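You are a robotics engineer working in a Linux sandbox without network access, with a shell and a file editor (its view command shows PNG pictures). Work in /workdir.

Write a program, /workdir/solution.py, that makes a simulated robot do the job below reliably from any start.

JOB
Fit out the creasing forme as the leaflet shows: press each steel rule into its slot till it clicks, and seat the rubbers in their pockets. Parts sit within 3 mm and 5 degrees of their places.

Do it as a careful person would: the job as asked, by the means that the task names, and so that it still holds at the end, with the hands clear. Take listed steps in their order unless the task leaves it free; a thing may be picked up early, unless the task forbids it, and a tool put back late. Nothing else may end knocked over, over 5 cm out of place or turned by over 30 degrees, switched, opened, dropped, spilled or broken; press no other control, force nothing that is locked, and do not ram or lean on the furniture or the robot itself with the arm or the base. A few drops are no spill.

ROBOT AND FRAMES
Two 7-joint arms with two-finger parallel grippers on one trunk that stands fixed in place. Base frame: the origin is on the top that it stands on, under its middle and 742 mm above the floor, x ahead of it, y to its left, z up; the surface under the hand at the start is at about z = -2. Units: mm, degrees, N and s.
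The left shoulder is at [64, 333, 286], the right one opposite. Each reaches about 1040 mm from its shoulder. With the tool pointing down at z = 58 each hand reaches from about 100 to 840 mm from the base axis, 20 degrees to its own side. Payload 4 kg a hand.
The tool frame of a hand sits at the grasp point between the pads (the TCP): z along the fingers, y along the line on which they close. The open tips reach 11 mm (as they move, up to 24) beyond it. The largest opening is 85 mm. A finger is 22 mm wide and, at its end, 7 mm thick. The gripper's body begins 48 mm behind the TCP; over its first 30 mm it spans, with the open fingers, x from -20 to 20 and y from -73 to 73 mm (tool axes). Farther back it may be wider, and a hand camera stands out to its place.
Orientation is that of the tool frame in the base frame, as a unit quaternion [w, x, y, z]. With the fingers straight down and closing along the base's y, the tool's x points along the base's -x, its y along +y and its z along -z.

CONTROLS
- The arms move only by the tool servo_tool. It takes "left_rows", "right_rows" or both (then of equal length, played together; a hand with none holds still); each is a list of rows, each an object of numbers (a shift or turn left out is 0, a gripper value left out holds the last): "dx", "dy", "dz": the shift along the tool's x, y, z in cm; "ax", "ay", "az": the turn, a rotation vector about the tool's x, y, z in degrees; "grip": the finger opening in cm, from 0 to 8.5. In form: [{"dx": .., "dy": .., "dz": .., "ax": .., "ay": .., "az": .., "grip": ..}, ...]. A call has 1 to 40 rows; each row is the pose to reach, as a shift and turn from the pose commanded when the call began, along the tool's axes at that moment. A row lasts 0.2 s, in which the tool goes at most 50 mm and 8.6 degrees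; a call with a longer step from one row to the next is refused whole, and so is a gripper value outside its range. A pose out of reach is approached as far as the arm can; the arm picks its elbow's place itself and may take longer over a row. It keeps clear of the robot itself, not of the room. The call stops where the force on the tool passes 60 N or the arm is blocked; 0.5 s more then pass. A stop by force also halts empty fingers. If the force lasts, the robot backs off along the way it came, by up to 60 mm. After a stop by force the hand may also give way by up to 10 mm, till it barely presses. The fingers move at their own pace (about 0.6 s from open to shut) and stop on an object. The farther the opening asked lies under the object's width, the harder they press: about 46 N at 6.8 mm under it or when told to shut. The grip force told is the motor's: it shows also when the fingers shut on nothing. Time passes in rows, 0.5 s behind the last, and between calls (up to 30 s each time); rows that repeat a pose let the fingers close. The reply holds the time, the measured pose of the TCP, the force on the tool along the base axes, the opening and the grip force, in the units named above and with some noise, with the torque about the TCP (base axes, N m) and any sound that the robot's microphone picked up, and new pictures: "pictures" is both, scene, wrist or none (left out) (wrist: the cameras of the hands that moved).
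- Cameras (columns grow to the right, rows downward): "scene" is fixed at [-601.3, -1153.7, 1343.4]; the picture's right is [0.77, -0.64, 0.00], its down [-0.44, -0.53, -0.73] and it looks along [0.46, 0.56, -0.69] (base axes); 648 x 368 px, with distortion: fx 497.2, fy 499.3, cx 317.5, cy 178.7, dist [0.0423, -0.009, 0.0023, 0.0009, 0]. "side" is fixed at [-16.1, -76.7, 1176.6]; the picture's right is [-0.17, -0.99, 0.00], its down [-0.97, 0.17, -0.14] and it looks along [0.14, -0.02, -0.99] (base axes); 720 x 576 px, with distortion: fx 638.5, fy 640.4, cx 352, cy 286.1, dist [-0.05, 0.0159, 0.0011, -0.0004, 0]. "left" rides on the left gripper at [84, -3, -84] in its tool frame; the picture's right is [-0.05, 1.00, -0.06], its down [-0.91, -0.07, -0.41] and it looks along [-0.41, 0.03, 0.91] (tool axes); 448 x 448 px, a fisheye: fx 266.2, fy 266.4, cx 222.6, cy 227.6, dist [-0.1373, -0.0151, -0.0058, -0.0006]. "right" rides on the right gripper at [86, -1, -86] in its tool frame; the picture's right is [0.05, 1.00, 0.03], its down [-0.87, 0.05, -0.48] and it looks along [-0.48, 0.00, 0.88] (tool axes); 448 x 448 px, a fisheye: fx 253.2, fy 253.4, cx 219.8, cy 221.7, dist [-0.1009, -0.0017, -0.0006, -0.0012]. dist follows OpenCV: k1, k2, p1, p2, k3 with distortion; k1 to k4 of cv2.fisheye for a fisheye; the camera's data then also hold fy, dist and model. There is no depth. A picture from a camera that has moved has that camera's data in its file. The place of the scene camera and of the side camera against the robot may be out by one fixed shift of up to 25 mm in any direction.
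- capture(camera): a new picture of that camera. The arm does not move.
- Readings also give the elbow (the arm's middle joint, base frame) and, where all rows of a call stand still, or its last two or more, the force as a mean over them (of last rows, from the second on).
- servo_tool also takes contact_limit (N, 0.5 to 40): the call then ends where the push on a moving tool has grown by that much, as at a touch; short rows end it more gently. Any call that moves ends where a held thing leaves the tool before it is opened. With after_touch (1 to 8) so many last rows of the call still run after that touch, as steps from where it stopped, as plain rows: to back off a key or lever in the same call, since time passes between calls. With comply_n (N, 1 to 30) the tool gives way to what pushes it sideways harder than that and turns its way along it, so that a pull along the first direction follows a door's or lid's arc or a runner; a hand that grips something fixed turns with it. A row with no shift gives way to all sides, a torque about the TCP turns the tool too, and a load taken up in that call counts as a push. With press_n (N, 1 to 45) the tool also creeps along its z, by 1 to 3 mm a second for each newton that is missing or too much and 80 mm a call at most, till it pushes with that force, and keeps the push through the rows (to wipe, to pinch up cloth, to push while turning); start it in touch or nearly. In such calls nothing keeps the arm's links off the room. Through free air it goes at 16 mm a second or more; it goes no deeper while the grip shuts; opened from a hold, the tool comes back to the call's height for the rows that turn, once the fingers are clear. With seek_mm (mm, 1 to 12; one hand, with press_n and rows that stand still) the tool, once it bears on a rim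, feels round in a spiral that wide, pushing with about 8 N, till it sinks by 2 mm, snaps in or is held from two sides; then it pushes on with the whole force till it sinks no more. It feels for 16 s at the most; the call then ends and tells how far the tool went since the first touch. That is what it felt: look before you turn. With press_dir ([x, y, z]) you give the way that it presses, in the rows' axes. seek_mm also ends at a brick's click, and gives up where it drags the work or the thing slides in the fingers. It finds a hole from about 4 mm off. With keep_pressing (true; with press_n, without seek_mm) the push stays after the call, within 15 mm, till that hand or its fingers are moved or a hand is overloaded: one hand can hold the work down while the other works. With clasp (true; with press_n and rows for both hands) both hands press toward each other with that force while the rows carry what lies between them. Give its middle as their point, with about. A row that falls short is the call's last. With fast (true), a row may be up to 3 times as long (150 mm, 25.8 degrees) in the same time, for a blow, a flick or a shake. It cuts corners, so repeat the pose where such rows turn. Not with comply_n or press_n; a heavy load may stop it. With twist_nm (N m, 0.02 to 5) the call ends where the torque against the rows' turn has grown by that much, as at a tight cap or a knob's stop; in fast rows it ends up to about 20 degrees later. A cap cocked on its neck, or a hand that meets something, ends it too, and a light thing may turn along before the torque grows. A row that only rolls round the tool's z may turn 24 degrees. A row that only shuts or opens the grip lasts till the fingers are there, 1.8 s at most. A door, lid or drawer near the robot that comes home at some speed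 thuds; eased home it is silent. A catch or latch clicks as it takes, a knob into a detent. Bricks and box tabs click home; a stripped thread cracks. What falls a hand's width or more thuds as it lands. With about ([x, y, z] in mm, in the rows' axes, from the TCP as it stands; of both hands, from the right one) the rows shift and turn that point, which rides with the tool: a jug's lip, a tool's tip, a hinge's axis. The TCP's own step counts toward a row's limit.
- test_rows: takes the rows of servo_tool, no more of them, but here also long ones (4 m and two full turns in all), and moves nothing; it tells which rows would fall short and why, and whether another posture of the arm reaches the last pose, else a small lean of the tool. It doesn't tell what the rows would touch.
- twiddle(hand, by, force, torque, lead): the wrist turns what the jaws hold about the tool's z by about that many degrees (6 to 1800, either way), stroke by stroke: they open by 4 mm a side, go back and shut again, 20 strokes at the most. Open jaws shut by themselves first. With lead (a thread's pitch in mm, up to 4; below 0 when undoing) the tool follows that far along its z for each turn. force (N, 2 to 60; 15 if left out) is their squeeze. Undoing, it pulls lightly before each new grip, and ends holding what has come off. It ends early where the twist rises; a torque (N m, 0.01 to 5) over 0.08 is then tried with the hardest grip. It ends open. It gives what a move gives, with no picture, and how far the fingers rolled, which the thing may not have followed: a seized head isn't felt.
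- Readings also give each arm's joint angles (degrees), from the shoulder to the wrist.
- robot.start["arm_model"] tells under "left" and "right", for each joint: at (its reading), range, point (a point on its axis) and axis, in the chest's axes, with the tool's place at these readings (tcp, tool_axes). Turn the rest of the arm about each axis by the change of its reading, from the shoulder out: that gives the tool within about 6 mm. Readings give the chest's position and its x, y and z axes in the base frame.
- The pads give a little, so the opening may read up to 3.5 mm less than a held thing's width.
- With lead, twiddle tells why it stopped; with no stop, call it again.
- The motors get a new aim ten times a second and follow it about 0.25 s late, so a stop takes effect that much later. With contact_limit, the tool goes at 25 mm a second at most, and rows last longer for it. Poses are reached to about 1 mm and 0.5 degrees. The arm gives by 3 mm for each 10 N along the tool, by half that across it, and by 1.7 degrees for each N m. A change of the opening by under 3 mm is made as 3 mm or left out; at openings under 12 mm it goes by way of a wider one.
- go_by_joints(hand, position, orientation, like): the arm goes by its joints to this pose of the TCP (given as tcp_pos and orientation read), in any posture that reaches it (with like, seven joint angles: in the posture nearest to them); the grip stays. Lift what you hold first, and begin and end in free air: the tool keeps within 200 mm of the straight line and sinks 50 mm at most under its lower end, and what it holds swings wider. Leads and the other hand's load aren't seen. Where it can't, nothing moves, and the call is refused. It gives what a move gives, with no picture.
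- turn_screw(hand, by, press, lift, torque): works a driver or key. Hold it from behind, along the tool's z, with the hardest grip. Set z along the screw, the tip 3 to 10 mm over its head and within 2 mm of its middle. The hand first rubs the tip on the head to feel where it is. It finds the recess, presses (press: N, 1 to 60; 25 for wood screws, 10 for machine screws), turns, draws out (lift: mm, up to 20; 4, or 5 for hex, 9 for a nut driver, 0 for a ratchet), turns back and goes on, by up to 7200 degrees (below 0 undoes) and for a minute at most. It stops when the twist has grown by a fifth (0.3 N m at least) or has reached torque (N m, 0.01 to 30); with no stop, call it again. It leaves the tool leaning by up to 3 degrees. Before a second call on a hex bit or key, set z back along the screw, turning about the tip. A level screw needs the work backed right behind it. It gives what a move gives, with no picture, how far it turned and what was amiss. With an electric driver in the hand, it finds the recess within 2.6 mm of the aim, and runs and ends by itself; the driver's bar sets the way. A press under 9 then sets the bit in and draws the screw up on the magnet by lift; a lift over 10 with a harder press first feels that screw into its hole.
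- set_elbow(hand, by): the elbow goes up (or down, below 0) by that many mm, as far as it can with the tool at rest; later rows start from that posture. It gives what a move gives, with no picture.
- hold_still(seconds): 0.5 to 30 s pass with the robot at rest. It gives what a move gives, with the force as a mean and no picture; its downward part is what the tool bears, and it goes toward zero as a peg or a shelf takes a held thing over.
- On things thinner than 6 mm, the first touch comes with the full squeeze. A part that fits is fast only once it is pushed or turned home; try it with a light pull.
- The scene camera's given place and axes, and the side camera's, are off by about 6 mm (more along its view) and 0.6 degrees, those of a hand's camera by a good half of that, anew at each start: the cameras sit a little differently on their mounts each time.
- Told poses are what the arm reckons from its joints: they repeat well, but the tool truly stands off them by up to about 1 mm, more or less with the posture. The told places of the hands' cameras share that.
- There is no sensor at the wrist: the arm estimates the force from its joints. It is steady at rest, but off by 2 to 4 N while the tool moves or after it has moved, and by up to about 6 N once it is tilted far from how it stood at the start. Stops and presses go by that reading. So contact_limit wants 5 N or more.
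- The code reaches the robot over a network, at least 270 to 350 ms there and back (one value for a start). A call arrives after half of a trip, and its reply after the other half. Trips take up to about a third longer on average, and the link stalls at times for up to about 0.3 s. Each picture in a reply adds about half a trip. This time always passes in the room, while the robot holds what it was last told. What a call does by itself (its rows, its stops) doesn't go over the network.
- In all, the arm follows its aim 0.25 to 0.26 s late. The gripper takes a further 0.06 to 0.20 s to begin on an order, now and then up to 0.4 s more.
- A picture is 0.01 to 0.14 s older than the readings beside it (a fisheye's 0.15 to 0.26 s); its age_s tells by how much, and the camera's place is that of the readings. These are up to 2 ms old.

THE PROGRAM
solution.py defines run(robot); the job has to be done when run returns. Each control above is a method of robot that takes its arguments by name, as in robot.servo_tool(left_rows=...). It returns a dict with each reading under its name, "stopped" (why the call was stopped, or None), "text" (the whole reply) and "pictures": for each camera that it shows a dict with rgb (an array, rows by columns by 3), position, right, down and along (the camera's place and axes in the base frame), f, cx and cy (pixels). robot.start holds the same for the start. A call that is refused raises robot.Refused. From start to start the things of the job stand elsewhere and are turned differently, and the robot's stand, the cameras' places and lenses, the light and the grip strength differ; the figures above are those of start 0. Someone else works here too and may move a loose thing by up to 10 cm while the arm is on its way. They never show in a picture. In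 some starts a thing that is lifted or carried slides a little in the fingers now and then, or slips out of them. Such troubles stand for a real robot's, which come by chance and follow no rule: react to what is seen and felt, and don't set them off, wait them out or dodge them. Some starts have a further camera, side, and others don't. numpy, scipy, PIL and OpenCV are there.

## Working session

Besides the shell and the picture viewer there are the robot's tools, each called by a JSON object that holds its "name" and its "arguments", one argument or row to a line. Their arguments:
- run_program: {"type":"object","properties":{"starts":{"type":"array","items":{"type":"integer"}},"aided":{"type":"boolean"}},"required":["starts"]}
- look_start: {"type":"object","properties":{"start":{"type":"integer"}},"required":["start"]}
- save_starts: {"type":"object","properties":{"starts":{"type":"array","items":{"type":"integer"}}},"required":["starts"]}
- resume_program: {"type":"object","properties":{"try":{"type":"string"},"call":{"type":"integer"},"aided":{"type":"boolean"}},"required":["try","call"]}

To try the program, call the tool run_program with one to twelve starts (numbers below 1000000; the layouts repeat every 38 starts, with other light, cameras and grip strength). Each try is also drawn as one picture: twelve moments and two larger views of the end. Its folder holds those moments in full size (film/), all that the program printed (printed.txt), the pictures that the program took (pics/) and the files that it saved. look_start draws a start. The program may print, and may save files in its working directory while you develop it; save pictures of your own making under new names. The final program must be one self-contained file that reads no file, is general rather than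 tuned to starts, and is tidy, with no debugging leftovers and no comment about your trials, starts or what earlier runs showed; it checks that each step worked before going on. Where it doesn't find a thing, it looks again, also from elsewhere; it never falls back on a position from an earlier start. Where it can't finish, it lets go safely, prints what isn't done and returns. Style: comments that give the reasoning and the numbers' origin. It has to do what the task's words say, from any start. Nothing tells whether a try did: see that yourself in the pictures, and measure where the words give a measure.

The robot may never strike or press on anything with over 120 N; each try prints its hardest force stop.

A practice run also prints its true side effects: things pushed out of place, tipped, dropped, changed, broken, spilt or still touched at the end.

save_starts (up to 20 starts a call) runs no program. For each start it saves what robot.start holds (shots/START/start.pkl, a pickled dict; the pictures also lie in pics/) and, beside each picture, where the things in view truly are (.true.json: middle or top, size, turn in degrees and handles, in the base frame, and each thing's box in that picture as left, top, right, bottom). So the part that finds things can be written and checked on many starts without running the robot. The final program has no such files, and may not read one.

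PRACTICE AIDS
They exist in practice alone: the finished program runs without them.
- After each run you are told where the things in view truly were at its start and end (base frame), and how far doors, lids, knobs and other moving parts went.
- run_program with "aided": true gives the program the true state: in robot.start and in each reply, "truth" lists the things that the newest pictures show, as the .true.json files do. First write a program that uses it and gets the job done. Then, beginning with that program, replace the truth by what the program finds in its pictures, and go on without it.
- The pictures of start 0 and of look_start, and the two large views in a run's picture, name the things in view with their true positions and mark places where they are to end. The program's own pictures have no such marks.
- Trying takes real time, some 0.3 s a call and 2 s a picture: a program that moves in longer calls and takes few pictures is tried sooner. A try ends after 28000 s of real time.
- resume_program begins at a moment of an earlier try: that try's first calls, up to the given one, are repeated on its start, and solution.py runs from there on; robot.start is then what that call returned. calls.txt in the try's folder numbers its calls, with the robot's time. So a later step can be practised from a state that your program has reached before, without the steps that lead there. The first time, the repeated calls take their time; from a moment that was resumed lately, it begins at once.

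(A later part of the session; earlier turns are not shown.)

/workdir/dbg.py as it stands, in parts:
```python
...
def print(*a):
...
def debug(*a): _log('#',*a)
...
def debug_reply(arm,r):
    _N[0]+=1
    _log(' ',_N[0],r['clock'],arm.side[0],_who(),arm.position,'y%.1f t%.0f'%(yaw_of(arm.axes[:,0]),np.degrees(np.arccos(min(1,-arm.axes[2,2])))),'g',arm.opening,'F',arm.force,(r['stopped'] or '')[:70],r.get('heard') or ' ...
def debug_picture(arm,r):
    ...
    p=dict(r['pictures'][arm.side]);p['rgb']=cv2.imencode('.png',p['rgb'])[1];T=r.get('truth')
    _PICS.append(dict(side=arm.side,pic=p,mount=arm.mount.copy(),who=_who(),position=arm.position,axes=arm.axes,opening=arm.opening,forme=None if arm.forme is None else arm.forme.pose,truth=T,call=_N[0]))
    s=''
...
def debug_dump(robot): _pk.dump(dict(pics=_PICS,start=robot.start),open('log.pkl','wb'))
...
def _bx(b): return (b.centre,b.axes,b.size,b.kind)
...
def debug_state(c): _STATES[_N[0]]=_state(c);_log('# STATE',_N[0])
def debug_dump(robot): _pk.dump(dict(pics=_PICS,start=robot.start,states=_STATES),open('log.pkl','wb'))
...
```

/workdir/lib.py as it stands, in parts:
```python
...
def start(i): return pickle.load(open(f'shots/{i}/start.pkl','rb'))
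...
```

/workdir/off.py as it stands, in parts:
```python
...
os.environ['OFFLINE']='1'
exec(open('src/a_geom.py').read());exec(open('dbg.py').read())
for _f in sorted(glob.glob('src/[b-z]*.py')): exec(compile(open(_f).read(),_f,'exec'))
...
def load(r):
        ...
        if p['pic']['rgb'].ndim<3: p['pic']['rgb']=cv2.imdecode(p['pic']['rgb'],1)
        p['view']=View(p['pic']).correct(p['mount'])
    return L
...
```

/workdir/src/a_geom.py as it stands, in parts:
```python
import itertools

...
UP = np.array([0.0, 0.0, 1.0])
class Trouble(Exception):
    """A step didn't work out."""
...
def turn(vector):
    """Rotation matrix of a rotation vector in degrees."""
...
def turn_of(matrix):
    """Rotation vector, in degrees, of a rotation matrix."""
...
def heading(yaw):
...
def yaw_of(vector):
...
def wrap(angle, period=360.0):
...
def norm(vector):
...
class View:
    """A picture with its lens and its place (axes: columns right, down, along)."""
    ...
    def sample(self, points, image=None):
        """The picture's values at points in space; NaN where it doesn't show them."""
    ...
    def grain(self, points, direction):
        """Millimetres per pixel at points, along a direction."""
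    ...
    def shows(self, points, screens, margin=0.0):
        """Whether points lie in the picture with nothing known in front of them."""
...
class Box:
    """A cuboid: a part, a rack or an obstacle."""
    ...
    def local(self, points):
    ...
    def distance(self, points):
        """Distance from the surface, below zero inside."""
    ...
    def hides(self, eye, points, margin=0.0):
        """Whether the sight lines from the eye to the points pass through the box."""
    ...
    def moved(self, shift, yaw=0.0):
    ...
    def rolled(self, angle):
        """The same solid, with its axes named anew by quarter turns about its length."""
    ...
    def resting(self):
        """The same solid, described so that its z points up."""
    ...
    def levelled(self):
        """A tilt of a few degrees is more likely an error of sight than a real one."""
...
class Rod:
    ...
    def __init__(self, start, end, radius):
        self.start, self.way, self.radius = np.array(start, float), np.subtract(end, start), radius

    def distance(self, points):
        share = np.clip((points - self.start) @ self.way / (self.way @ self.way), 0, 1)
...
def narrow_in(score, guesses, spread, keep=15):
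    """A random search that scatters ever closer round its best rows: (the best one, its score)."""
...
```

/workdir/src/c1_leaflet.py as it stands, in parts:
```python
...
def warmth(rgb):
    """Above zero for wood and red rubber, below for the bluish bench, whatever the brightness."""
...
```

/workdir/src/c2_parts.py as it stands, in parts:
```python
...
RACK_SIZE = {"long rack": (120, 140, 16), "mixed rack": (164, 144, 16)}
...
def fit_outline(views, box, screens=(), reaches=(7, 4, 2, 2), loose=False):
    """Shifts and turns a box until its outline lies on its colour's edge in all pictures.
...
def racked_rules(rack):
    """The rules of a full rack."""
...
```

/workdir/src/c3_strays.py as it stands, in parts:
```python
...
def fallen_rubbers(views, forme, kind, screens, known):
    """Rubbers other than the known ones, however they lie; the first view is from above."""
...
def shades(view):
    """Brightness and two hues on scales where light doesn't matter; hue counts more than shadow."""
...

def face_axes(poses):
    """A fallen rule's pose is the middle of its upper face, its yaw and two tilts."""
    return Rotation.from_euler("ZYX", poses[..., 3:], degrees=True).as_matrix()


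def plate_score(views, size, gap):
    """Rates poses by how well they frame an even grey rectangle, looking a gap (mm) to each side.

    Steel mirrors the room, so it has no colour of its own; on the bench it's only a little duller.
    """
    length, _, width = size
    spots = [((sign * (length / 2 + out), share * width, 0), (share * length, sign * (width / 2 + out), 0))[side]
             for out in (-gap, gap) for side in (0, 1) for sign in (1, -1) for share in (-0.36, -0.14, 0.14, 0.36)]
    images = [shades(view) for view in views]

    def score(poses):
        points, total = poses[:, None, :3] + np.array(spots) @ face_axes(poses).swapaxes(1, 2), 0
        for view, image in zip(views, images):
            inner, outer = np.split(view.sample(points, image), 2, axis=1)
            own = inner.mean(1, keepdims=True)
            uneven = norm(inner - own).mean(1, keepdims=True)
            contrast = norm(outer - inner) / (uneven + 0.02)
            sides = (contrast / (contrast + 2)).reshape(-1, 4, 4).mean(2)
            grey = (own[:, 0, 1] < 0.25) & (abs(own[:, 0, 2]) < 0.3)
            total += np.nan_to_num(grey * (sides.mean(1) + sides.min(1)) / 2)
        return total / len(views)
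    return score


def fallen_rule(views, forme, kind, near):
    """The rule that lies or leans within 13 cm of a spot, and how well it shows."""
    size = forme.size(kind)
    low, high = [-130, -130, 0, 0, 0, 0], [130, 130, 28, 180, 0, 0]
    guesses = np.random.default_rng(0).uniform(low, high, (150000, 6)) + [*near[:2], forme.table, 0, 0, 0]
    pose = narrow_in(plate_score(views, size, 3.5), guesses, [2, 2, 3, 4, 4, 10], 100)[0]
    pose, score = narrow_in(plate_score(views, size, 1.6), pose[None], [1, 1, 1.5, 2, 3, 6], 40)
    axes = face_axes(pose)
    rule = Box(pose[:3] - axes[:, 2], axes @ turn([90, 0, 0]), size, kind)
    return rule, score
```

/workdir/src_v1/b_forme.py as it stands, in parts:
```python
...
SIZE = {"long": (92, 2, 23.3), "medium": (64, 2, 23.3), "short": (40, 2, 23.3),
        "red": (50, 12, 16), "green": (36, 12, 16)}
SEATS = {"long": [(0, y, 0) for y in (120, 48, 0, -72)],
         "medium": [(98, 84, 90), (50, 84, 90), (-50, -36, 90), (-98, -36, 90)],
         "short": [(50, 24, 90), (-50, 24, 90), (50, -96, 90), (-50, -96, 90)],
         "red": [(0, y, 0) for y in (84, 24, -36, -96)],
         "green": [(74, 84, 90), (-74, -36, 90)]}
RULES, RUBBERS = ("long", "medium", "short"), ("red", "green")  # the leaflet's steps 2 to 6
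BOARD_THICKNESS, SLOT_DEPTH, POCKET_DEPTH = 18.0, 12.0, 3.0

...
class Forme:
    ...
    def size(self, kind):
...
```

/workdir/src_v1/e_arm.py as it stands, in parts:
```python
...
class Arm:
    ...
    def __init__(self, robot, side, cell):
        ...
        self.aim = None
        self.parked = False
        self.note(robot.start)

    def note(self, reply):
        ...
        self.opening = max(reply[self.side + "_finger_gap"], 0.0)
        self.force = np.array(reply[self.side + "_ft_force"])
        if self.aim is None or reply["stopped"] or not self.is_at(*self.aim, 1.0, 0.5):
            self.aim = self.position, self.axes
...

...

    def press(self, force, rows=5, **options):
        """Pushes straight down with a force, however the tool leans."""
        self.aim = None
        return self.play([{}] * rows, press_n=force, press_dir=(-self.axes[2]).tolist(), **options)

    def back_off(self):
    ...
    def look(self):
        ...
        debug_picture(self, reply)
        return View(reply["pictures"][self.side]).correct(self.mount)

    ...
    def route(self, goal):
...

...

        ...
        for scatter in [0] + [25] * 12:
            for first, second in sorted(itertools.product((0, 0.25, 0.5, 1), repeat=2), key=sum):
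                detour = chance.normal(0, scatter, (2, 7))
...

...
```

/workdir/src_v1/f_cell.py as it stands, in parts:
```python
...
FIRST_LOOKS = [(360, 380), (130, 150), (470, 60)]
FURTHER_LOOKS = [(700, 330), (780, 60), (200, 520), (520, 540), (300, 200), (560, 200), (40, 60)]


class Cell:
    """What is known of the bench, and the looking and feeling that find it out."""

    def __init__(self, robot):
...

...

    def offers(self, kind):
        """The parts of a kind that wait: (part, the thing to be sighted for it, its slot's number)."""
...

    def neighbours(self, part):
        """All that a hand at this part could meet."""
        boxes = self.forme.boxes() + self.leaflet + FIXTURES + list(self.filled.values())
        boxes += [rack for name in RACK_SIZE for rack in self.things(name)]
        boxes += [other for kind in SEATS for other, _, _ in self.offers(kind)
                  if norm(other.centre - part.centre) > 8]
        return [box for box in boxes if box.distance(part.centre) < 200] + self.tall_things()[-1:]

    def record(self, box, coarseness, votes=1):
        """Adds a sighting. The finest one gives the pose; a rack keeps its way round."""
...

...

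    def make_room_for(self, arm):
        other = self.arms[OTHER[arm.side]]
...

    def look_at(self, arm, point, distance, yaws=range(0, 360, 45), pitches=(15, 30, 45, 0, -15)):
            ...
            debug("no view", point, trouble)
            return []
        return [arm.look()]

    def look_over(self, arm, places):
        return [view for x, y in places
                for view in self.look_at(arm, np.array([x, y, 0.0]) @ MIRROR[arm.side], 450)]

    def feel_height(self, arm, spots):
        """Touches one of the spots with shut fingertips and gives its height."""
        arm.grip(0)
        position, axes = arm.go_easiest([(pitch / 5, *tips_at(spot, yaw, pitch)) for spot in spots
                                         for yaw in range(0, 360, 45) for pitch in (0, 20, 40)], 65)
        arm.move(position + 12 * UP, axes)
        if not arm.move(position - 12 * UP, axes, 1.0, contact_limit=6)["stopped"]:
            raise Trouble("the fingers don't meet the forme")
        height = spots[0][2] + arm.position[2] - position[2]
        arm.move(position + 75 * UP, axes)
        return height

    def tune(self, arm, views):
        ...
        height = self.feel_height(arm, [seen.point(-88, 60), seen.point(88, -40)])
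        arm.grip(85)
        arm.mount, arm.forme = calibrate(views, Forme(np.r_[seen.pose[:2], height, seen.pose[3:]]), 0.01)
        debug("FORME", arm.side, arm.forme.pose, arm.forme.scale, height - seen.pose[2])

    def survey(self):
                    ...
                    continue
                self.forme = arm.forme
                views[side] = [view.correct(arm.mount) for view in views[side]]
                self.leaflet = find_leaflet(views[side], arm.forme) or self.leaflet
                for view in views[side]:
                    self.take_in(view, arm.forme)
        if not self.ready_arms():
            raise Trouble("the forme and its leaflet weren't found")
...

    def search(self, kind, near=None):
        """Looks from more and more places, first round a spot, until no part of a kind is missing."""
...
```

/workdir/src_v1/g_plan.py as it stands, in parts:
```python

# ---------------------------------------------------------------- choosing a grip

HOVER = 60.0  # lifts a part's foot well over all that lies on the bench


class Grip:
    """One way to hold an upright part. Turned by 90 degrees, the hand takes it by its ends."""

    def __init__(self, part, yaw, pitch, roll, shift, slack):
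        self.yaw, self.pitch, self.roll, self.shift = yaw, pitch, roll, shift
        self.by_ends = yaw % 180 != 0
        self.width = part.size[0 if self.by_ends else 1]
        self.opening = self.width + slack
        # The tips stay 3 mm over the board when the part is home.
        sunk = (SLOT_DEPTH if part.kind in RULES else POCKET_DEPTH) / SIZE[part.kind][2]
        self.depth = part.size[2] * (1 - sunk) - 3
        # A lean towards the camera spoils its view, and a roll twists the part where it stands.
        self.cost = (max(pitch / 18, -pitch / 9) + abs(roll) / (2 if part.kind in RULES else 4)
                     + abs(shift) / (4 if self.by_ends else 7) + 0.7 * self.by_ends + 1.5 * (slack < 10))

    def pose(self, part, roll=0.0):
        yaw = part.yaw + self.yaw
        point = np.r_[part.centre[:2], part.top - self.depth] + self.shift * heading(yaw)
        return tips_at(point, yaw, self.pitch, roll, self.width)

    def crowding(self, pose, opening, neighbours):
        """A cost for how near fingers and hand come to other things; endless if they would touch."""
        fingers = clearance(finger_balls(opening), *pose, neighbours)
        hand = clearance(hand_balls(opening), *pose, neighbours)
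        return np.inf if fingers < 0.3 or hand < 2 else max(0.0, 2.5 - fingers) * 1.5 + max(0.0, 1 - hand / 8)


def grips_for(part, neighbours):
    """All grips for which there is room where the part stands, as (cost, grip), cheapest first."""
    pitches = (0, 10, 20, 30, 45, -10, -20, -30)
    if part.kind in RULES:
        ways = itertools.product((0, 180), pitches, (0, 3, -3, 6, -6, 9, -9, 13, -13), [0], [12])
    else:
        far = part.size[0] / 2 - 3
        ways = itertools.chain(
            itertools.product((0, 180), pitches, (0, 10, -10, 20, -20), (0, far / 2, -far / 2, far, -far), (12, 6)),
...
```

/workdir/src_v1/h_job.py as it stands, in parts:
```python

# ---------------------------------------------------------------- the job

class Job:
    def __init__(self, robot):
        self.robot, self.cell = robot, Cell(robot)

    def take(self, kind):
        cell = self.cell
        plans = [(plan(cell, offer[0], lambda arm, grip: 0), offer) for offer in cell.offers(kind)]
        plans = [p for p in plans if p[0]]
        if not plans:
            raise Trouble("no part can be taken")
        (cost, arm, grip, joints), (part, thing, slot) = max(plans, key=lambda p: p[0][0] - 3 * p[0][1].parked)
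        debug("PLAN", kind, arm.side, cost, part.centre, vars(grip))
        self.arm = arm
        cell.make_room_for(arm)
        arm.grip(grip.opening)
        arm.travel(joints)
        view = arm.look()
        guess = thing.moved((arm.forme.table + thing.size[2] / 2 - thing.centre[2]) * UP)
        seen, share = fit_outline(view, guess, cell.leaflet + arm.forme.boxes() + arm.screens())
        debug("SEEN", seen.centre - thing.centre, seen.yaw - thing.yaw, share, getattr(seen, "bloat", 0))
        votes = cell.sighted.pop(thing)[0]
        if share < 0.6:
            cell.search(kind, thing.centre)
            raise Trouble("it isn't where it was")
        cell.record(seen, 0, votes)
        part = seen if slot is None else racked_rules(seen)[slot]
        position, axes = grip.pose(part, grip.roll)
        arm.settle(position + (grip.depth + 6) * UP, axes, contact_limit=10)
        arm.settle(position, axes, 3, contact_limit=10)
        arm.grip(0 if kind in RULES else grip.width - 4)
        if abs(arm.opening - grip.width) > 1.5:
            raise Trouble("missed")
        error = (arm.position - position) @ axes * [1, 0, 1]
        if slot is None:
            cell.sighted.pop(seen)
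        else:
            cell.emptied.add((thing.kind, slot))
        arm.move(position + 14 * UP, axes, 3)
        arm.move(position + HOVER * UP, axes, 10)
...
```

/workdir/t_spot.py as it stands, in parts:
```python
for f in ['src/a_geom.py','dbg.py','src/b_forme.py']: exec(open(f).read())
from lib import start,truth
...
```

```bash
cd /workdir && python3 - <<'E'
def sub(f,a,b):
    s=open(f).read();assert s.count(a)==1,(f,a,s.count(a));open(f,'w').write(s.replace(a,b))
f='src/a_geom.py'
sub(f,'''np.subtract(end, start), radius
''','''np.subtract(end, start), radius
        self.top = max(start[2], end[2]) + radius
''')
f='src/c3_strays.py'
s=open(f).read();a=s.index('def face_axes')
s=s[:a]+'''def face_axes(poses):
    """A flat rule's pose is the middle of its upper face, its yaw and two tilts."""
    return Rotation.from_euler("ZYX", poses[..., 3:], degrees=True).as_matrix()


def plate_score(views, size, gap):
    """Rates poses by how well they frame an even grey rectangle, looking a gap (mm) to each side.

    Steel mirrors the room, so it has no colour of its own; on the bench it's only a little duller.
    """
    length, _, width = size
    spots = []
    for out, across, sign in itertools.product((-gap, gap), (False, True), (1, -1)):
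        for share in (-0.36, -0.14, 0.14, 0.36):  # none at the long rule's notch
            spots.append((share * length, sign * (width / 2 + out), 0) if across
                         else (sign * (length / 2 + out), share * width, 0))
    images = [shades(view) for view in views]

    def score(poses):
        points, total = poses[:, None, :3] + np.array(spots) @ face_axes(poses).swapaxes(1, 2), 0
        for view, image in zip(views, images):
            inner, outer = np.split(view.sample(points, image), 2, axis=1)
            own = inner.mean(1, keepdims=True)
            contrast = norm(outer - inner) / (norm(inner - own).mean(1, keepdims=True) + 0.02)
            sides = (contrast / (contrast + 2)).reshape(-1, 4, 4).mean(2)
            grey = (own[:, 0, 1] < 0.25) & (abs(own[:, 0, 2]) < 0.3)
            total += np.nan_to_num(grey * (sides.mean(1) + sides.min(1)) / 2)
        return total / len(views)
    return score


def fit_plate(views, kind, size, guesses, loose):
    """The flat rule near the best of some poses, or None. Rules score over 0.5, clutter 0.3."""
    spread = np.array([2, 2, 3 * loose, 4, 5 * loose, 10 * loose])
    pose = narrow_in(plate_score(views, size, 3.5), guesses, spread, 100)[0]
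    pose, score = narrow_in(plate_score(views, size, 1.6), pose[None], spread / 2, 40)
    debug("plate", pose, score)
    if score < 0.4:
        return None
    axes = face_axes(pose)
    # The notch marks a long rule's foot. The others look alike both ways, so that is left to trial.
    spots = pose[:3] + np.array([(0, 7, 0), (0, -7, 0), (13, 0, 0), (-13, 0, 0)]) @ axes.T
    colours = np.array([view.sample(spots, shades(view)) for view in views])
    odd = np.nansum(norm(colours[:, :2] - colours[:, 2:].mean(1, keepdims=True)), 0)
    foot_first = turn([90 if odd[0] > odd[1] else -90, 0, 0])
    return Box(pose[:3] - axes[:, 2], axes @ foot_first, size, kind).levelled()


def fallen_rule(views, forme, kind, near):
    """The rule that lies or leans within 13 cm of a spot, on the bench or on anything there."""
    offsets = np.random.default_rng(0).uniform([-130, -130, 0, 0, 0, 0], [130, 130, 30, 180, 0, 0], (150000, 6))
    return fit_plate(views, kind, forme.size(kind), offsets + [*near[:2], forme.table, 0, 0, 0], True)


def refit(view, thing, screens):
    """A rack or loose part where one picture shows it, close to its known place; else None."""
    lying = thing.resting()
    if thing.kind not in RULES:
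        seen, share = fit_outline([view], thing, screens)
        debug("SEEN", seen.centre - thing.centre, seen.yaw - thing.yaw, share, getattr(seen, "bloat", 0))
        return seen if share > 0.55 else None
    if lying.size[2] > lying.size[1]:
        return thing  # it stands in a slot of the forme
    pose = np.r_[lying.centre + lying.axes[:, 2], Rotation.from_matrix(lying.axes).as_euler("ZYX", True)]
    seen = fit_plate([view], thing.kind, thing.size, pose[None], False)
    return seen and thing.moved(seen.centre - thing.centre, wrap(seen.yaw - thing.yaw, 180))


def stands(views, rule):
    """Whether a rule stands in a slot: from aside, its face then hides the wood behind it."""
    spots = np.array([(x, 0, z) for x in (-0.3, -0.15, 0, 0.15, 0.3) for z in (0.25, 0.38)])
    points = rule.centre + (spots * rule.size) @ rule.axes.T
    grey = []
    for view in views:
        _, aside, above = rule.local(view.place)
        if 0.3 < abs(aside) / above < 1.1 and view.shows(points, ()).all():
            grey.append(np.mean(warmth(view.sample(points)) < 0.13))
    debug("stands", rule.centre, grey)
    return min(grey, default=0) > 0.65
'''
open(f,'w').write(s)

f='src/e_arm.py'
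sub(f,'''        self.parked = False
        self.note(robot.start)''','''        self.parked = False
        self.clicked = False  # set by any click heard in this arm's replies
        self.note(robot.start)''')
sub(f,'''        self.force = np.array(reply[self.side + "_ft_force"])
''','''        # The motor also shows its force when the fingers are shut on nothing.
        self.holds = reply[self.side + "_grip_force"] > 5 and self.opening > 1
        self.clicked |= any(sound in str(reply.get("heard")) for sound in ("snap", "click"))
''')
sub(f,'''    def press(self, force, rows=5, **options):
        """Pushes straight down with a force, however the tool leans."""
        self.aim = None
        return self.play([{}] * rows, press_n=force, press_dir=(-self.axes[2]).tolist(), **options)
''','''    def touch(self, position, axes=None):
        """Creeps towards a pose, and tells whether something was met on the way."""
        return bool(self.move(position, axes, 1.0, contact_limit=6)["stopped"])

    def pushing(self, force):
        """The options of a call that pushes straight down, however the tool leans."""
        return {"press_n": force, "press_dir": (-self.axes[2]).tolist()}

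    def press(self, force, **options):
        self.aim = None
        self.play([{}] * 5, **self.pushing(force), **options)

    def ease(self):
        """A push leaves the motors' aim deep under the tool; the next move would start from there."""
        self.press(3)
''')
sub(f,'''View(reply["pictures"][self.side]).correct''','''View(reply["pictures"][self.side], self.screens()).correct''')
sub(f,"(0, 0.25, 0.5, 1), repeat=2","(0, 0.06, 0.2, 0.5, 1), repeat=2")

f='src/f_cell.py'
s=open(f).read()
a=s.index('    def offers(');b=s.index('    def neighbours')
s=s[:a]+'''    def rack_slots(self, kind):
        return [Offer(rule, rack, (name, number)) for name in RACK_SIZE for rack in self.things(name)
                for number, rule in enumerate(racked_rules(rack)) if rule.kind == kind]

    def offers(self, kind):
        """The parts of a kind that wait to be fitted."""
        racked = [offer for offer in self.rack_slots(kind) if offer.slot not in self.emptied]
        return [Offer(part, part, None) for part in self.things(kind)] + racked

    def lacks(self, kind):
        return len(self.offers(kind)) < len(self.free_seats(kind))

    def screens(self, forme):
        """The known things that may hide a part from a camera."""
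        return self.leaflet + forme.boxes() + list(self.filled.values())

'''+s[b:]
s=s.replace('''        boxes += [other for kind in SEATS for other, _, _ in self.offers(kind)
                  if norm(other.centre - part.centre) > 8]''','''        boxes += [offer.part for kind in SEATS for offer in self.offers(kind)
                  if norm(offer.part.centre - part.centre) > 5]''')
s=s.replace("self.forme.boxes() + self.leaflet + FIXTURES + list(self.filled.values())","self.screens(self.forme) + FIXTURES")
a=s.index('    def record(');b=s.index('    def make_room_for')
s=s[:a]+'''    def record(self, arm, box, coarseness=0.0, votes=9):
        """Adds a sighting, by default a close and sure one. The finest one gives the pose."""
        box = box.moved((self.forme.table - arm.forme.table) * UP)
        for old in [old for old in self.sighted if old.kind == box.kind]:
            if norm(old.centre - box.centre) < 11:
                old_votes, old_coarseness = self.sighted.pop(old)
                votes += old_votes
                if old_coarseness < coarseness:
                    box, coarseness = old, old_coarseness
        self.sighted[box] = votes, coarseness

    def take_in(self, arm, views, finders=(spot_racks, spot_rubbers)):
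        for view, finder in itertools.product(views, finders):
            for box, share in finder(view, arm.forme, self.screens(arm.forme)):
                self.record(arm, box, view.grain(box.centre, box.axes.T[:2]).max() / share ** 3, 1)

'''+s[b:]
s=s.replace('''            return []
        return [arm.look()]
''','''            return []
        if arm.opening < 80:
            arm.grip(85)
        return [arm.look()]

    def look_round(self, point, distance):
        """An arm and its pictures of a point: from above, and from aside in two directions."""
        for arm in self.ready_arms(point):
            views = self.look_at(arm, point, distance)
            if views:
                outwards = yaw_of(point - SHOULDER @ MIRROR[arm.side])
                for yaws in (np.array([45, 25, 70, -135]), np.array([-45, -25, -70, 135])):
                    views += self.look_at(arm, point, distance, outwards + yaws, (45, -15))
            if len(views) > 1:
                return arm, views
        return None, []
''')
s=s.replace('''if not arm.move(position - 12 * UP, axes, 1.0, contact_limit=6)["stopped"]:''','''if not arm.touch(position - 12 * UP, axes):''')
s=s.replace("        arm.grip(85)\n        arm.mount","        arm.mount")
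s=s.replace("                self.forme = arm.forme\n","                if len(self.ready_arms()) == 1:\n                    self.forme = arm.forme\n")
s=s.replace('''                for view in views[side]:
                    self.take_in(view, arm.forme)
''','''                self.take_in(arm, views[side])
''')
s=s.replace('''

class Cell:''','''

# A waiting part, the thing that tells its place (its rack, or itself) and its slot in that rack.
Offer = collections.namedtuple("Offer", "part thing slot")


class Cell:''').replace('(40, 60)]\n\n\n#','(40, 60)]\n\n#')
a=s.index('    def search(')
s=s[:a]+'''    def note_rubber(self, arm, rubber):
        """A rubber that was seen closely is either done, well within the job's limits, or loose."""
        for seat in self.free_seats(rubber.kind):
            home = arm.forme.seated(rubber.kind, seat)
            askew = np.degrees(np.arccos(abs(np.diag(home.axes.T @ rubber.axes)).min().clip(0, 1)))
            if norm(rubber.centre - home.centre) < 8: debug("SEATED", seat, home.local(rubber.centre), askew)
            if norm(rubber.centre - home.centre) < 2 and askew < 4:
                self.filled[seat] = home
                return
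        self.record(arm, rubber)

    def look_closely(self, kind, spot):
        """Looks for a missing part round a spot, however it may lie or stand there."""
        arm, views = self.look_round(np.r_[spot[:2], self.forme.table + 10], 220)
        if not views:
            return
        if kind in RUBBERS:
            known = [Box(box.centre, box.axes, box.size + 5) for box in self.things(kind) + [*self.filled.values()]
                     if box.kind == kind]
            racks = [rack for name in RACK_SIZE for rack in self.things(name)]
            for rubber in fallen_rubbers(views, arm.forme, kind, self.screens(arm.forme) + racks, known + self.leaflet):
                self.note_rubber(arm, rubber)
            return
        self.take_in(arm, views, [spot_racks])
        self.emptied -= {offer.slot for offer in self.rack_slots(kind) if stands(views, offer.part)}
        for seat in self.free_seats(kind):
            rule = arm.forme.seated(kind, seat).moved(UP)  # not clicked in, it stands up to 2 mm proud
            if self.lacks(kind) and stands(views, rule):
                self.record(arm, rule)
        rule = self.lacks(kind) and fallen_rule(views, arm.forme, kind, spot)
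        if rule:
            self.record(arm, rule)

    def search(self, kind, near=None):
        """Looks from more and more places, first round a spot, until no part of a kind is missing."""
        ring = [np.zeros(3)] + [150 * heading(yaw) for yaw in (0, 120, 240, 60, 180, 300)]
        for offset in ring if near is not None else []:
            if self.lacks(kind):
                self.look_closely(kind, near + offset)
        for arm, place in itertools.product(self.ready_arms(near), FURTHER_LOOKS + FIRST_LOOKS):
            if self.lacks(kind):
                self.take_in(arm, self.look_over(arm, [place]))
        spots = [rack.centre for name in RACK_SIZE for rack in self.things(name)]
        for spot in spots + [self.forme.point(0, 70), self.forme.point(0, -70)]:
            if self.lacks(kind):
                self.look_closely(kind, spot)

    def inspect_rubbers(self):
        """Measures the seated rubbers; one that is out of place counts as not done again."""
        arm, views = self.look_round(self.forme.origin, 250)
        for seat, part in list(self.filled.items()) if views else []:
            if part.kind in RUBBERS:
                del self.filled[seat]
                home = arm.forme.seated(part.kind, seat)
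                rubber, share = fit_outline(views, home, self.screens(arm.forme), (4, 2, 2), True)
                debug("INSPECT", seat, share, home.local(rubber.centre), turn_of(home.axes.T @ rubber.axes))
                if share > 0.6 and norm(rubber.centre - home.centre) < 2:
                    self.note_rubber(arm, rubber.levelled())
                self.search(part.kind, home.centre)
'''
open(f,'w').write(s)
sub('src/a_geom.py','import itertools','import collections\nimport itertools')

open('src/g_plan.py','w').write('''

# ---------------------------------------------------------------- choosing a grip

HOVER = 60.0  # lifts a part's foot well over all that lies on the bench


class Grip:
    """One way to hold a part, coming from the side that a roll by `quarter` degrees brings up.

    At a yaw of 90 or 270 degrees the hand takes the part by its ends.
    """

    def __init__(self, part, quarter, yaw, pitch, roll, shift, slack):
        self.kind, self.size, self.quarter, self.yaw, self.pitch = part.kind, part.size, quarter, yaw, pitch
        side = Box(np.zeros(3), np.eye(3), part.size).rolled(quarter)
        self.width, breadth = side.size[[0, 1] if yaw % 180 else [1, 0]]
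        self.opening = self.width + slack
        self.serves_seat = quarter == 0 or part.kind in RUBBERS
        self.pinch = quarter % 180 != 0  # of a flat rule's edges, which is done by touch
        # The tips stay 3 mm over the board when the part is home; a tumbled rubber needs half of that.
        sunk = (SLOT_DEPTH if part.kind in RULES else POCKET_DEPTH) / SIZE[part.kind][2]
        self.depth = 0 if self.pinch else part.size[2] * (1 - sunk) - (3 if abs(part.axes[2, 2]) > 0.7 else 1.5)
        point = (side.size[2] / 2 - self.depth) * UP + shift * heading(yaw)
        # A rolled hand rights the part between its pads as it lifts it.
        self.picking, self.holding = (tuple(side.axes @ value for value in tips_at(point, yaw, pitch, lean, self.width))
                                      for lean in (roll, 0))
        shares = np.linspace(-0.475, 0.475, 20)
        face = (shares[:, None, None] * breadth * heading(yaw) + shares[:, None] * side.size[2] * UP) @ side.axes.T
        x, _, z = np.moveaxis((face - self.holding[0]) @ self.holding[1], -1, 0)
        area = np.mean((abs(x) < 11) & (z < tip_reach(self.width) + 3 * self.pinch)) * breadth * side.size[2]
        # Little of the pads on the part is a weak hold, a lean towards the camera spoils its view,
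        # and a roll twists the part where it stands.
        self.cost = ((120 / area if area > 18 else np.inf) + max(pitch / 18, -pitch / 9) + abs(shift) / 8
                     + abs(roll) / (2 if part.kind in RULES else 4) + 1.5 * (slack < 8))

    def pose(self, part, picking=False):
        """The tool's pose for a pose of the part."""
        position, axes = self.picking if picking else self.holding
        return part.centre + part.axes @ position, part.axes @ axes

    def part_in(self, arm):
        """The part's pose where an arm holds it."""
        axes = arm.axes @ self.holding[1].T
        return Box(arm.position - axes @ self.holding[0], axes, self.size, self.kind)


def crowding(pose, opening, neighbours):
    """A cost for how near fingers and hand come to other things; endless if they would touch."""
    fingers = clearance(finger_balls(opening), *pose, neighbours)
    hand = fingers > 0.3 and clearance(hand_balls(opening), *pose, neighbours)
    return np.inf if hand < 2 else max(0.0, 2.5 - fingers) * 1.5 + max(0.0, 1 - hand / 8)


def ways_to_grip(part):
    """Rows of quarter, yaw, pitch, roll, shift along the pads, and slack of the opening."""
    pitches, length = (0, 10, 20, 30, 45, -10, -20, -30), part.size[0]
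    if part.kind in RUBBERS:
        # A rubber on its side is righted on its way: the hand leans one way first, then the other.
        quarters = [quarter for quarter in (0, 180) if part.rolled(quarter).axes[2, 2] > -0.3]
        shifts = (length / 2 - 3) * np.array([0, 0.5, -0.5, 1, -1])
        return [*itertools.product(quarters, (0, 180), (*pitches, 60), (0, 10, -10, 20, -20), shifts, (12, 6)),
                *itertools.product(quarters, (90, 270), (*pitches, 60, 70), [0], (0, 3, -3, 6, -6, 10, -10), (12, 6))]
    quarter = max((0, 90, 180, 270), key=lambda angle: part.rolled(angle).axes[2, 2])
    if quarter % 180 == 0:
        return itertools.product([quarter], (0, 180), pitches, (0, 3, -3, 6, -6, 9, -9, 13, -13), [0], [12])
    # A flat rule is pinched by its ends or near one of them, which leaves its middle to the other hand.
    end = length / 2 + 11 - min(20, 0.28 * length)
    return [*itertools.product([quarter], (0, 180), [0], [0], (end, -end), (10, 6)),
            *itertools.product([quarter], (90, 270) if length < 72 else (), [0], [0], (0, 5, -5), (10, 6))]


def grips_for(part, ways, neighbours):
    """The grips for which there is room where the part is, as (cost, grip), cheapest first."""
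    grips = [grip for grip in (Grip(part, *way) for way in ways) if np.isfinite(grip.cost)]
    rated = [(grip.cost + crowding(grip.pose(part, True), grip.opening, neighbours), grip) for grip in grips]
    return sorted((choice for choice in rated if np.isfinite(choice[0])), key=lambda choice: choice[0])


def reach_for(arm, pose, opening):
    """(Cost, joints) to hover over a pose and go down to it, or None."""
    return arm.posture_for([pose[0] + HOVER * UP, pose[0]], pose[1], opening)


def easiest_seat(cell, arm, grip):
    """For a part in this grip: (cost, joints over the seat, seat, half turn or none), or None."""
    choices = []
    for seat in cell.free_seats(grip.kind):
        home = arm.forme.seated(grip.kind, seat)
        # A loose part on the forme is taken first, so it is the one in the hand by then.
        neighbours = [box for box in cell.neighbours(home) if box not in cell.things(grip.kind)]
        for flip in (0, 180):
            pose = grip.pose(home.moved(0, flip).rolled(grip.quarter))
            cost = crowding(pose, grip.width + 5, neighbours)
            found = np.isfinite(cost) and reach_for(arm, pose, grip.opening)
            if found:
                choices.append((cost + found[0], found[1], seat, flip))
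    return min(choices, key=lambda choice: choice[0], default=None)


def plan_pick(cell, part, penalty):
    """The easiest (cost, arm, grip, joints over the part) that leads on to a free seat, or None."""
    best = None
    grips = grips_for(part, ways_to_grip(part), cell.neighbours(part))
    for (cost, grip), arm in itertools.product(grips, cell.ready_arms()):
        bound = best[0] - 0.5 if best else np.inf
        cost += 0.5 * arm.parked + penalty(part, arm, grip)
        pick = cost < bound and reach_for(arm, grip.pose(part, True), grip.opening)
        put = pick and cost + pick[0] < bound and (easiest_seat(cell, arm, grip) if grip.serves_seat else [0])
        if put and cost + pick[0] + put[0] < bound + 0.5:
            best = cost + pick[0] + put[0], arm, grip, pick[1]
    return best


def plan_hand_over(cell, giver, held, taker):
    """The taker's grip on a rule, the giver's joints, and the taker's 12 cm short of the rule."""
    rule, best = held.part_in(giver), (np.inf, None, None, None)
    ways = itertools.product([0], (0, 180), (0, 30), [0], (0, 7, -7), [12])
    fingers_and_palm, tried = giver.screens(), set()
    for cost, grip in grips_for(rule, ways, fingers_and_palm):
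        seat = (grip.yaw, grip.pitch) not in tried and easiest_seat(cell, taker, grip)
        tried.add((grip.yaw, grip.pitch))
        position, axes = grip.pose(rule)
        offset, turned = (position - giver.position) @ giver.axes, giver.axes.T @ axes
        # Both hands reach these low places between the shoulders in many directions.
        for axes, place in itertools.product(Rotation.random(300, random_state=0).as_matrix() if seat else [],
                                             np.array([[300, 0, 130], [380, 0, 170], [330, 0, 260]])):
            if max(axes[2, 2], (axes @ turned)[2, 2]) > 0.2:
                continue
            at, other = place + axes @ offset, axes @ turned
            gives = giver.posture_for([place, place - 100 * axes[:, 2]], axes, held.opening)
            takes = gives and taker.posture_for([at - 120 * other[:, 2], at], other, grip.opening)
            total = cost + seat[0] + gives[0] + takes[0] + place[2] / 100 if takes else np.inf
            if total < best[0] and taker.room_around(takes[1], hand_balls(14), body(giver.side, gives[1])) > 0:
                best = total, grip, gives[1], takes[1]
    debug("HAND-OVER", best[0], best[1] and (best[1].yaw, best[1].pitch, best[1].holding[0]), best[2:])
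    if best[1] is None:
        raise Trouble("the hands find no way to pass a rule")
    return best[1:]


def plan_drag(cell, part):
    """The shift that takes a part into the open soonest, if possible without leaving its support."""
    lying, neighbours = part.resting(), cell.neighbours(part)
    foot = np.r_[part.centre[:2], 2 * part.centre[2] - part.top]
    rim = [(x, y, 0) for x in np.linspace(-0.5, 0.5, 9) for y in (-0.5, 0, 0.5)]
    rim = foot + 3 * UP + (rim * lying.size) @ lying.axes.T * [1, 1, 0]
    walls = [box for box in neighbours if box.top > foot[2] + 3] + cell.leaflet
    choices = []
    for yaw, length in itertools.product(range(0, 360, 30), (20, 35, 55, 85, 120)):
        shift = length * heading(part.yaw + yaw)
        path = rim + np.linspace(0, shift, length // 2)[:, None]
        room = np.min([wall.distance(path) for wall in walls], (0, 2))
        blocked = room.min() < min(room[0], 2) - 1
        falls = min(box.distance(foot + shift) for box in neighbours) > 4
        nearer = norm(foot - cell.forme.origin) - norm(foot + shift - cell.forme.origin)
        choices.append((20 * blocked + 2 * falls + length / 60 - min(room[-1], 25) / 4 - nearer / 100, shift))
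    return min(choices, key=lambda choice: choice[0])[1]
''')

open('src/h_job.py','w').write('''

# ---------------------------------------------------------------- the job

SETBACKS = 12  # so many tries may go amiss in one step of the leaflet


class Job:
    def __init__(self, robot):
        self.robot, self.cell = robot, Cell(robot)
        self.arm = None  # the one that last dealt with the present part
        self.tried = []  # every pick so far: (the part's place, arm, grip)

    def tries_at(self, part):
        return [(arm, grip) for place, arm, grip in self.tried if norm(place - part.centre) < 8]

    def penalty(self, part, arm, grip):
        """Steers away from what has failed with a part that is still at the same place."""
        return sum((old_arm is arm) * (0.5 + (old.yaw == grip.yaw) + 0.5 * (old.pitch == grip.pitch))
                   for old_arm, old in self.tries_at(part))

    def take(self, offer, arm, grip, joints):
        """Looks at a part once more from right above it, grips it and lifts it."""
        cell, self.arm = self.cell, arm
        debug("PLAN", grip.kind, arm.side, offer.part.centre, offer.part.axes[2], grip.quarter, grip.yaw, grip.pitch, grip.picking[0], grip.opening)
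        found_here_again = bool(self.tries_at(offer.part))
        self.tried.append((offer.part.centre, arm, grip))
        cell.make_room_for(arm)
        arm.grip(grip.opening)
        arm.travel(joints)
        # Should anything go amiss from here on, the thing has to be found anew.
        del cell.sighted[offer.thing]
        known = offer.thing.moved((arm.forme.table - cell.forme.table) * UP)
        seen = refit(arm.look(), known, cell.screens(arm.forme)) or (found_here_again and known)
        if not seen:
            raise Trouble("a part isn't where it was")
        part = racked_rules(seen)[offer.slot[1]] if offer.slot else seen
        position, axes = grip.pose(part, True)
        out = UP - axes[2, 1] * axes[:, 1]  # upwards in the plane of the pads
        arm.settle(position + (grip.depth + 8) * out, axes, contact_limit=10)
        if grip.pinch:
            # Tips that stand on the support span the rule's thickness, whatever the camera said.
            if arm.touch(position - 6 * out, axes):
                position = position + ((arm.position - position) @ axes[:, 2] - part.size[1]) * axes[:, 2]
        else:
            arm.settle(position, axes, 3, contact_limit=10)
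        if offer.slot:
            cell.emptied.add(offer.slot)
        arm.grip(grip.width - 4.5)  # on a rule's faces this is the hardest grip
        if not arm.holds or abs(arm.opening - grip.width) > 2.5:
            raise Trouble("the fingers missed a part")
        if offer.slot:
            cell.record(arm, seen)
        # The pads centre the part; along them it stays as the hand happened to stand.
        error = (arm.position - position) @ axes * [1, 0, 1]
        grip.holding = grip.holding[0] + grip.holding[1] @ error, grip.holding[1]
        for height, step in ((14, 3), (HOVER, 10)):
            if arm.move(position + height * UP, axes, step)["stopped"] or not arm.holds:
                raise Trouble("a part slipped as it was lifted")

    def hand_over(self, giver, held):
        """Passes a rule that was picked up flat or upside down to the other hand, by its top edge."""
        taker = self.cell.arms[OTHER[giver.side]]
        if not taker.forme:
            raise Trouble("it takes both hands to right a rule")
        grip, gives, takes = plan_hand_over(self.cell, giver, held, taker)
        taker.grip(grip.opening)
        giver.travel(gives)
        taker.travel(takes)
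        position, axes = grip.pose(held.part_in(giver))
        waiting = taker.position
        try:
            taker.settle(position - 25 * axes[:, 2], axes, contact_limit=10)
            taker.settle(position, axes, 3, contact_limit=10)
            taker.grip(0)
        finally:
            if not taker.holds:
                taker.move(waiting)
                self.cell.make_room_for(giver)
        if not taker.holds:
            raise Trouble("the other hand missed a rule")
        self.arm = taker
        giver.grip(held.opening)
        giver.move(giver.position - 100 * giver.axes[:, 2], step=10)
        self.cell.make_room_for(taker)
        return taker, grip

    def press_home(self, arm):
        """Pushes on a rule, no harder than it takes to click."""
        for force in (20, 32, 45):
            if not arm.clicked:
                arm.press(force)
        arm.ease()

    def put(self, arm, grip):
        """Carries a part to the easiest free seat, feels it in and presses it home."""
        cell, kind = self.cell, grip.kind
        found = arm.holds and easiest_seat(cell, arm, grip)
        if not found:
            raise Trouble("a part can't be brought to a seat")
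        _, joints, seat, flip = found
        arm.travel(joints)
        # The arm's own error changes with its posture, so the forme is measured again from here.
        forme = arm.forme.fitted(arm.look(), [0.4, 0.4, 0.01, 0.1, 1e-4], (2, 1.5), cell.filled)
        home = forme.seated(kind, seat)
        debug("SEAT", seat, home.centre - arm.forme.seated(kind, seat).centre)
        position, axes = grip.pose(home.moved(0, flip).rolled(grip.quarter))
        depth = forme.scale * (SLOT_DEPTH if kind in RULES else POCKET_DEPTH)
        arm.settle(position + (depth + 6) * UP, axes, contact_limit=10)
        arm.clicked = False
        arm.touch(position - 3 * UP, axes)
        # A part may have slid down in the fingers, so sinking also tells that it has gone in.
        first = proud = arm.position[2] - position[2]
        for width in (4, 8):
            if arm.holds and proud > 0.45 * depth and first - proud < 0.5 * depth:
                arm.press(12, seek_mm=width)
                proud = arm.position[2] - position[2]
        debug("SHORT", kind, first, proud, (arm.position - position) @ axes)
        entered = proud < 0.7 * depth or first - proud > 0.5 * depth
        if not arm.holds or kind in RULES and not entered:
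            raise Trouble("a part didn't get into its seat")
        if kind in RULES:
            self.press_home(arm)
        else:
            arm.press(12)
            arm.ease()
        arm.grip(grip.width + (12 if kind in RULES else 5))
        arm.move(arm.position + 15 * UP, step=4)
        arm.move(position + HOVER * UP, axes, 10)
        if kind in RULES and not arm.clicked:
            self.press_on_edge(arm, home.moved(0, flip), grip)
        if kind in RULES and not arm.clicked:
            cell.record(arm, home.rolled(180))
            raise Trouble("a rule doesn't click, so it is taken to be upside down")
        if not entered:
            raise Trouble("a rubber wasn't felt to sink into its pocket")
        cell.filled[seat] = home

    def press_on_edge(self, arm, rule, grip):
        """A rule may slide up between the pads under the push; one finger's end on it can't slip."""
        arm.grip(0)
        top = np.r_[rule.centre[:2], rule.top]
        position, axes = tips_at(top + 3 * rule.axes[:, 1], rule.yaw + grip.yaw, grip.pitch)
        arm.settle(position + 12 * UP, axes, contact_limit=10)
        if arm.touch(position - 4 * UP, axes):
            self.press_home(arm)
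        arm.move(position + HOVER * UP, axes, 10)

    def drag(self, part):
        """Draws a loose part that no grip fits into the open, under the shut fingertips."""
        cell, neighbours = self.cell, self.cell.neighbours(part)
        shift, lying = plan_drag(cell, part), part.resting()
        debug("DRAG", part.centre, part.axes[2], shift)
        top = part.centre + UP / max(abs(lying.axes[2]) / lying.size * 2)
        poses = [(pitch / 10, tips_at(top, part.yaw + yaw, pitch)) for yaw in range(0, 360, 45) for pitch in (0, 20, 45)]
        choices = [(cost + crowding((position + UP, axes), 0, neighbours), position, axes)
                   for cost, (position, axes) in poses]
        arms = [arm for arm in cell.ready_arms(top)
                if any(np.isfinite(choice[0]) and reach_for(arm, choice[1:], 0) for choice in choices)]
        if not arms:
            raise Trouble("a part is out of reach")
        arm = self.arm = arms[0]
        cell.make_room_for(arm)
        arm.grip(0)
        position, axes = arm.go_easiest(choices, HOVER)
        del cell.sighted[part]
        arm.settle(position + 12 * UP, axes, contact_limit=10)
        if arm.touch(position - 10 * UP, axes):
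            arm.move(arm.position + 1.15 * shift, axes, 3, **arm.pushing(6))  # the part lags a little
            arm.ease()
        arm.back_off()
        cell.search(part.kind, arm.position)

    def fit_one(self, kind):
        cell = self.cell
        debug_state(cell)
        offers = cell.offers(kind)
        # What has fallen on the forme goes first, as it may cover a seat.
        offers = [offer for offer in offers if cell.forme.boxes()[0].hides(
            offer.part.centre, offer.part.centre - 50 * UP)] or offers
        plans = [(plan_pick(cell, offer.part, self.penalty), offer) for offer in offers]
        plans = [(plan, offer) for plan, offer in plans if plan]
        if not plans:
            if offers[0].slot:
                raise Trouble("no hand can take a rule from its rack")
            return self.drag(offers[0].part)
        # The most awkward part goes while it has the most seats to choose from.
        (_, arm, grip, joints), offer = max(plans, key=lambda choice: choice[0][0] - 3 * choice[0][1].parked)
        self.take(offer, arm, grip, joints)
        if not grip.serves_seat:
            arm, grip = self.hand_over(arm, grip)
        self.put(arm, grip)

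    def let_go(self):
        """Sets down whatever a hand still holds, and takes the hands clear of the work."""
        for arm in self.cell.arms.values():
            if arm.parked:
                continue
            if arm.holds:
                arm.move(np.r_[arm.position[:2], self.cell.forme.table], step=3, contact_limit=6)
                arm.grip(arm.opening + 8)
            arm.back_off()

    def do_step(self, kind):
        """Fits all parts of one kind. After a setback, the part is looked for and tried again."""
        cell = self.cell
        cell.search(kind)
        for _ in range(len(SEATS[kind]) + SETBACKS):
            if not cell.free_seats(kind):
                return
            if not cell.offers(kind):
                cell.search(kind)
            if not cell.offers(kind):
                raise Trouble(f"a {NAME[kind]} can't be found")
            self.arm = None
            try:
                self.fit_one(kind)
            except (Trouble, self.robot.Refused) as trouble:
                print(f"Setback with a {NAME[kind]}: {trouble}")
                near = self.arm and self.arm.position + 25 * self.arm.axes[:, 2]
                self.let_go()
                cell.search(kind, near)
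        if cell.free_seats(kind):
            raise Trouble(f"too many setbacks with a {NAME[kind]}")

    def fit_all(self):
        """The leaflet's steps in their order; rubbers aren't clicked in, so they are measured."""
        self.cell.survey()
        for _ in range(len(SEATS) + 4):
            kinds = [kind for kind in RULES + RUBBERS if self.cell.free_seats(kind)]
            if not kinds:
                return
            self.do_step(kinds[0])
            if kinds[0] in RUBBERS:
                self.cell.inspect_rubbers()


def run(robot):
  try:  # debug
    job = Job(robot)
    try:
        job.fit_all()
    except (Trouble, robot.Refused) as trouble:
        print(f"Stopped: {trouble}.")
        job.let_go()
    left = [f"{len(job.cell.free_seats(kind))} x {NAME[kind]}" for kind in SEATS if job.cell.free_seats(kind)]
    print("Not done: " + ", ".join(left) if left else "All rules are clicked in and all rubbers seated.")
  finally: debug_dump(robot)  # debug
''')
sub('src/b_forme.py','''BOARD_THICKNESS, SLOT_DEPTH''','''NAME = {kind: kind + (" rule" if kind in RULES else " rubber") for kind in SEATS}
BOARD_THICKNESS, SLOT_DEPTH''')
sub('dbg.py',"'g',arm.opening,'F',arm.force,","'g',arm.opening,round(r[arm.side+'_grip_force']),'F',np.round(r[arm.side+'_ft_force']).astype(int),")
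sub('dbg.py',"dict(side=arm.side,pic=p,","dict(screens=[_bx(b) for b in arm.screens()],side=arm.side,pic=p,")
s=open('off.py').read().replace("View(p['pic']).correct","View(p['pic'],[Box(*b) for b in p.get('screens',[])]).correct");open('off.py','w').write(s)
E
cat t_plan.py; cat t_things.py | head -30; sh build.sh
```

```text
from off import *
import off
off.debug=off.debug_reply=lambda *a:None
Ls=pickle.load(open('layouts.pkl','rb'))
class R: pass
for i in map(int,sys.argv[1:]) if sys.argv[1:] else Ls:
    l=Ls[i];r=R();r.start=start(i);c=Cell(r);c.forme=Forme(l['forme']);c.leaflet=[Box(*b) for b in l['leaflet']]
    for b in l['things']: c.sighted[Box(*b)]=3,1
    for a in c.arms.values(): a.forme=c.forme
    park={s:PARKED for s in MIRROR}
    for s,a in c.arms.items(): a.joints=park[s];a.parked=True
    t0=time.time();o=[]
    for kind in RULES+RUBBERS:
        while c.free_seats(kind):
            P=[(plan(c,p,lambda *a:0),p,t,s) for p,t,s in c.offers(kind)]
            G=[p for p in P if p[0]]
            if not G: o.append('FAIL %s %s'%(kind,[p[1].centre[:2].round() for p in P]));break
            (cost,arm,g,j),p,t,s=max(G,key=lambda p:p[0][0])
            seat=easiest_seat(c,arm,kind,g)[2]
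            if s is None: del c.sighted[t]
            else: c.emptied.add((t.kind,s))
            c.filled[seat]=c.forme.seated(kind,seat)
            for a in c.arms.values(): a.parked=a is not arm
            o.append(arm.side[0].upper()+('%s%.0f(%s%d,%d,%.0f)'%(kind[0],cost,'E'*g.by_ends,g.pitch,g.roll,g.shift) if cost>3.5 else ''))
        o.append('|')
    print(i,'%.0fs'%(time.time()-t0),''.join(o))
from off import *
import off
off.debug=lambda *a:None
for r in sys.argv[1:] or ['009_start2','009_start4','010_start10','010_start5','010_start19','010_start20','010_start23','010_start26']:
    L=cal(r);P=L['pics'];f=P[0]['f'];B=find_leaflet([p['view'] for p in P[:7]],f)
    parts=true_parts(L['start']['truth'],f.scale);things=true_racks(parts,f)+[q for q in parts if q.kind in RUBBERS]
    hits={id(t):[] for t in things};t0=time.time()
    for k,p in enumerate(P):
        for kind in list(RACK_SIZE)+list(RUBBERS):
            for q,b in spot_things(p['view'],p['f'],kind,B):
                m=[t for t in things if t.kind==kind and norm((t.centre-b.centre)[:2])<12]
                if m: hits[id(m[0])].append('%d:%.1f/%.0f/%.0f'%(k,norm((m[0].centre-b.centre)[:2]),wrap(b.yaw-m[0].yaw,360 if kind=='mixed rack' else 180),q*10))
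                else: print('  FALSE',k,kind,b.centre,'%.2f'%q)
    print(r,'%.2f s/pic'%((time.time()-t0)/len(P)))
    for t in things: print('  ',t.kind,t.centre[:2],*hits[id(t)])
```

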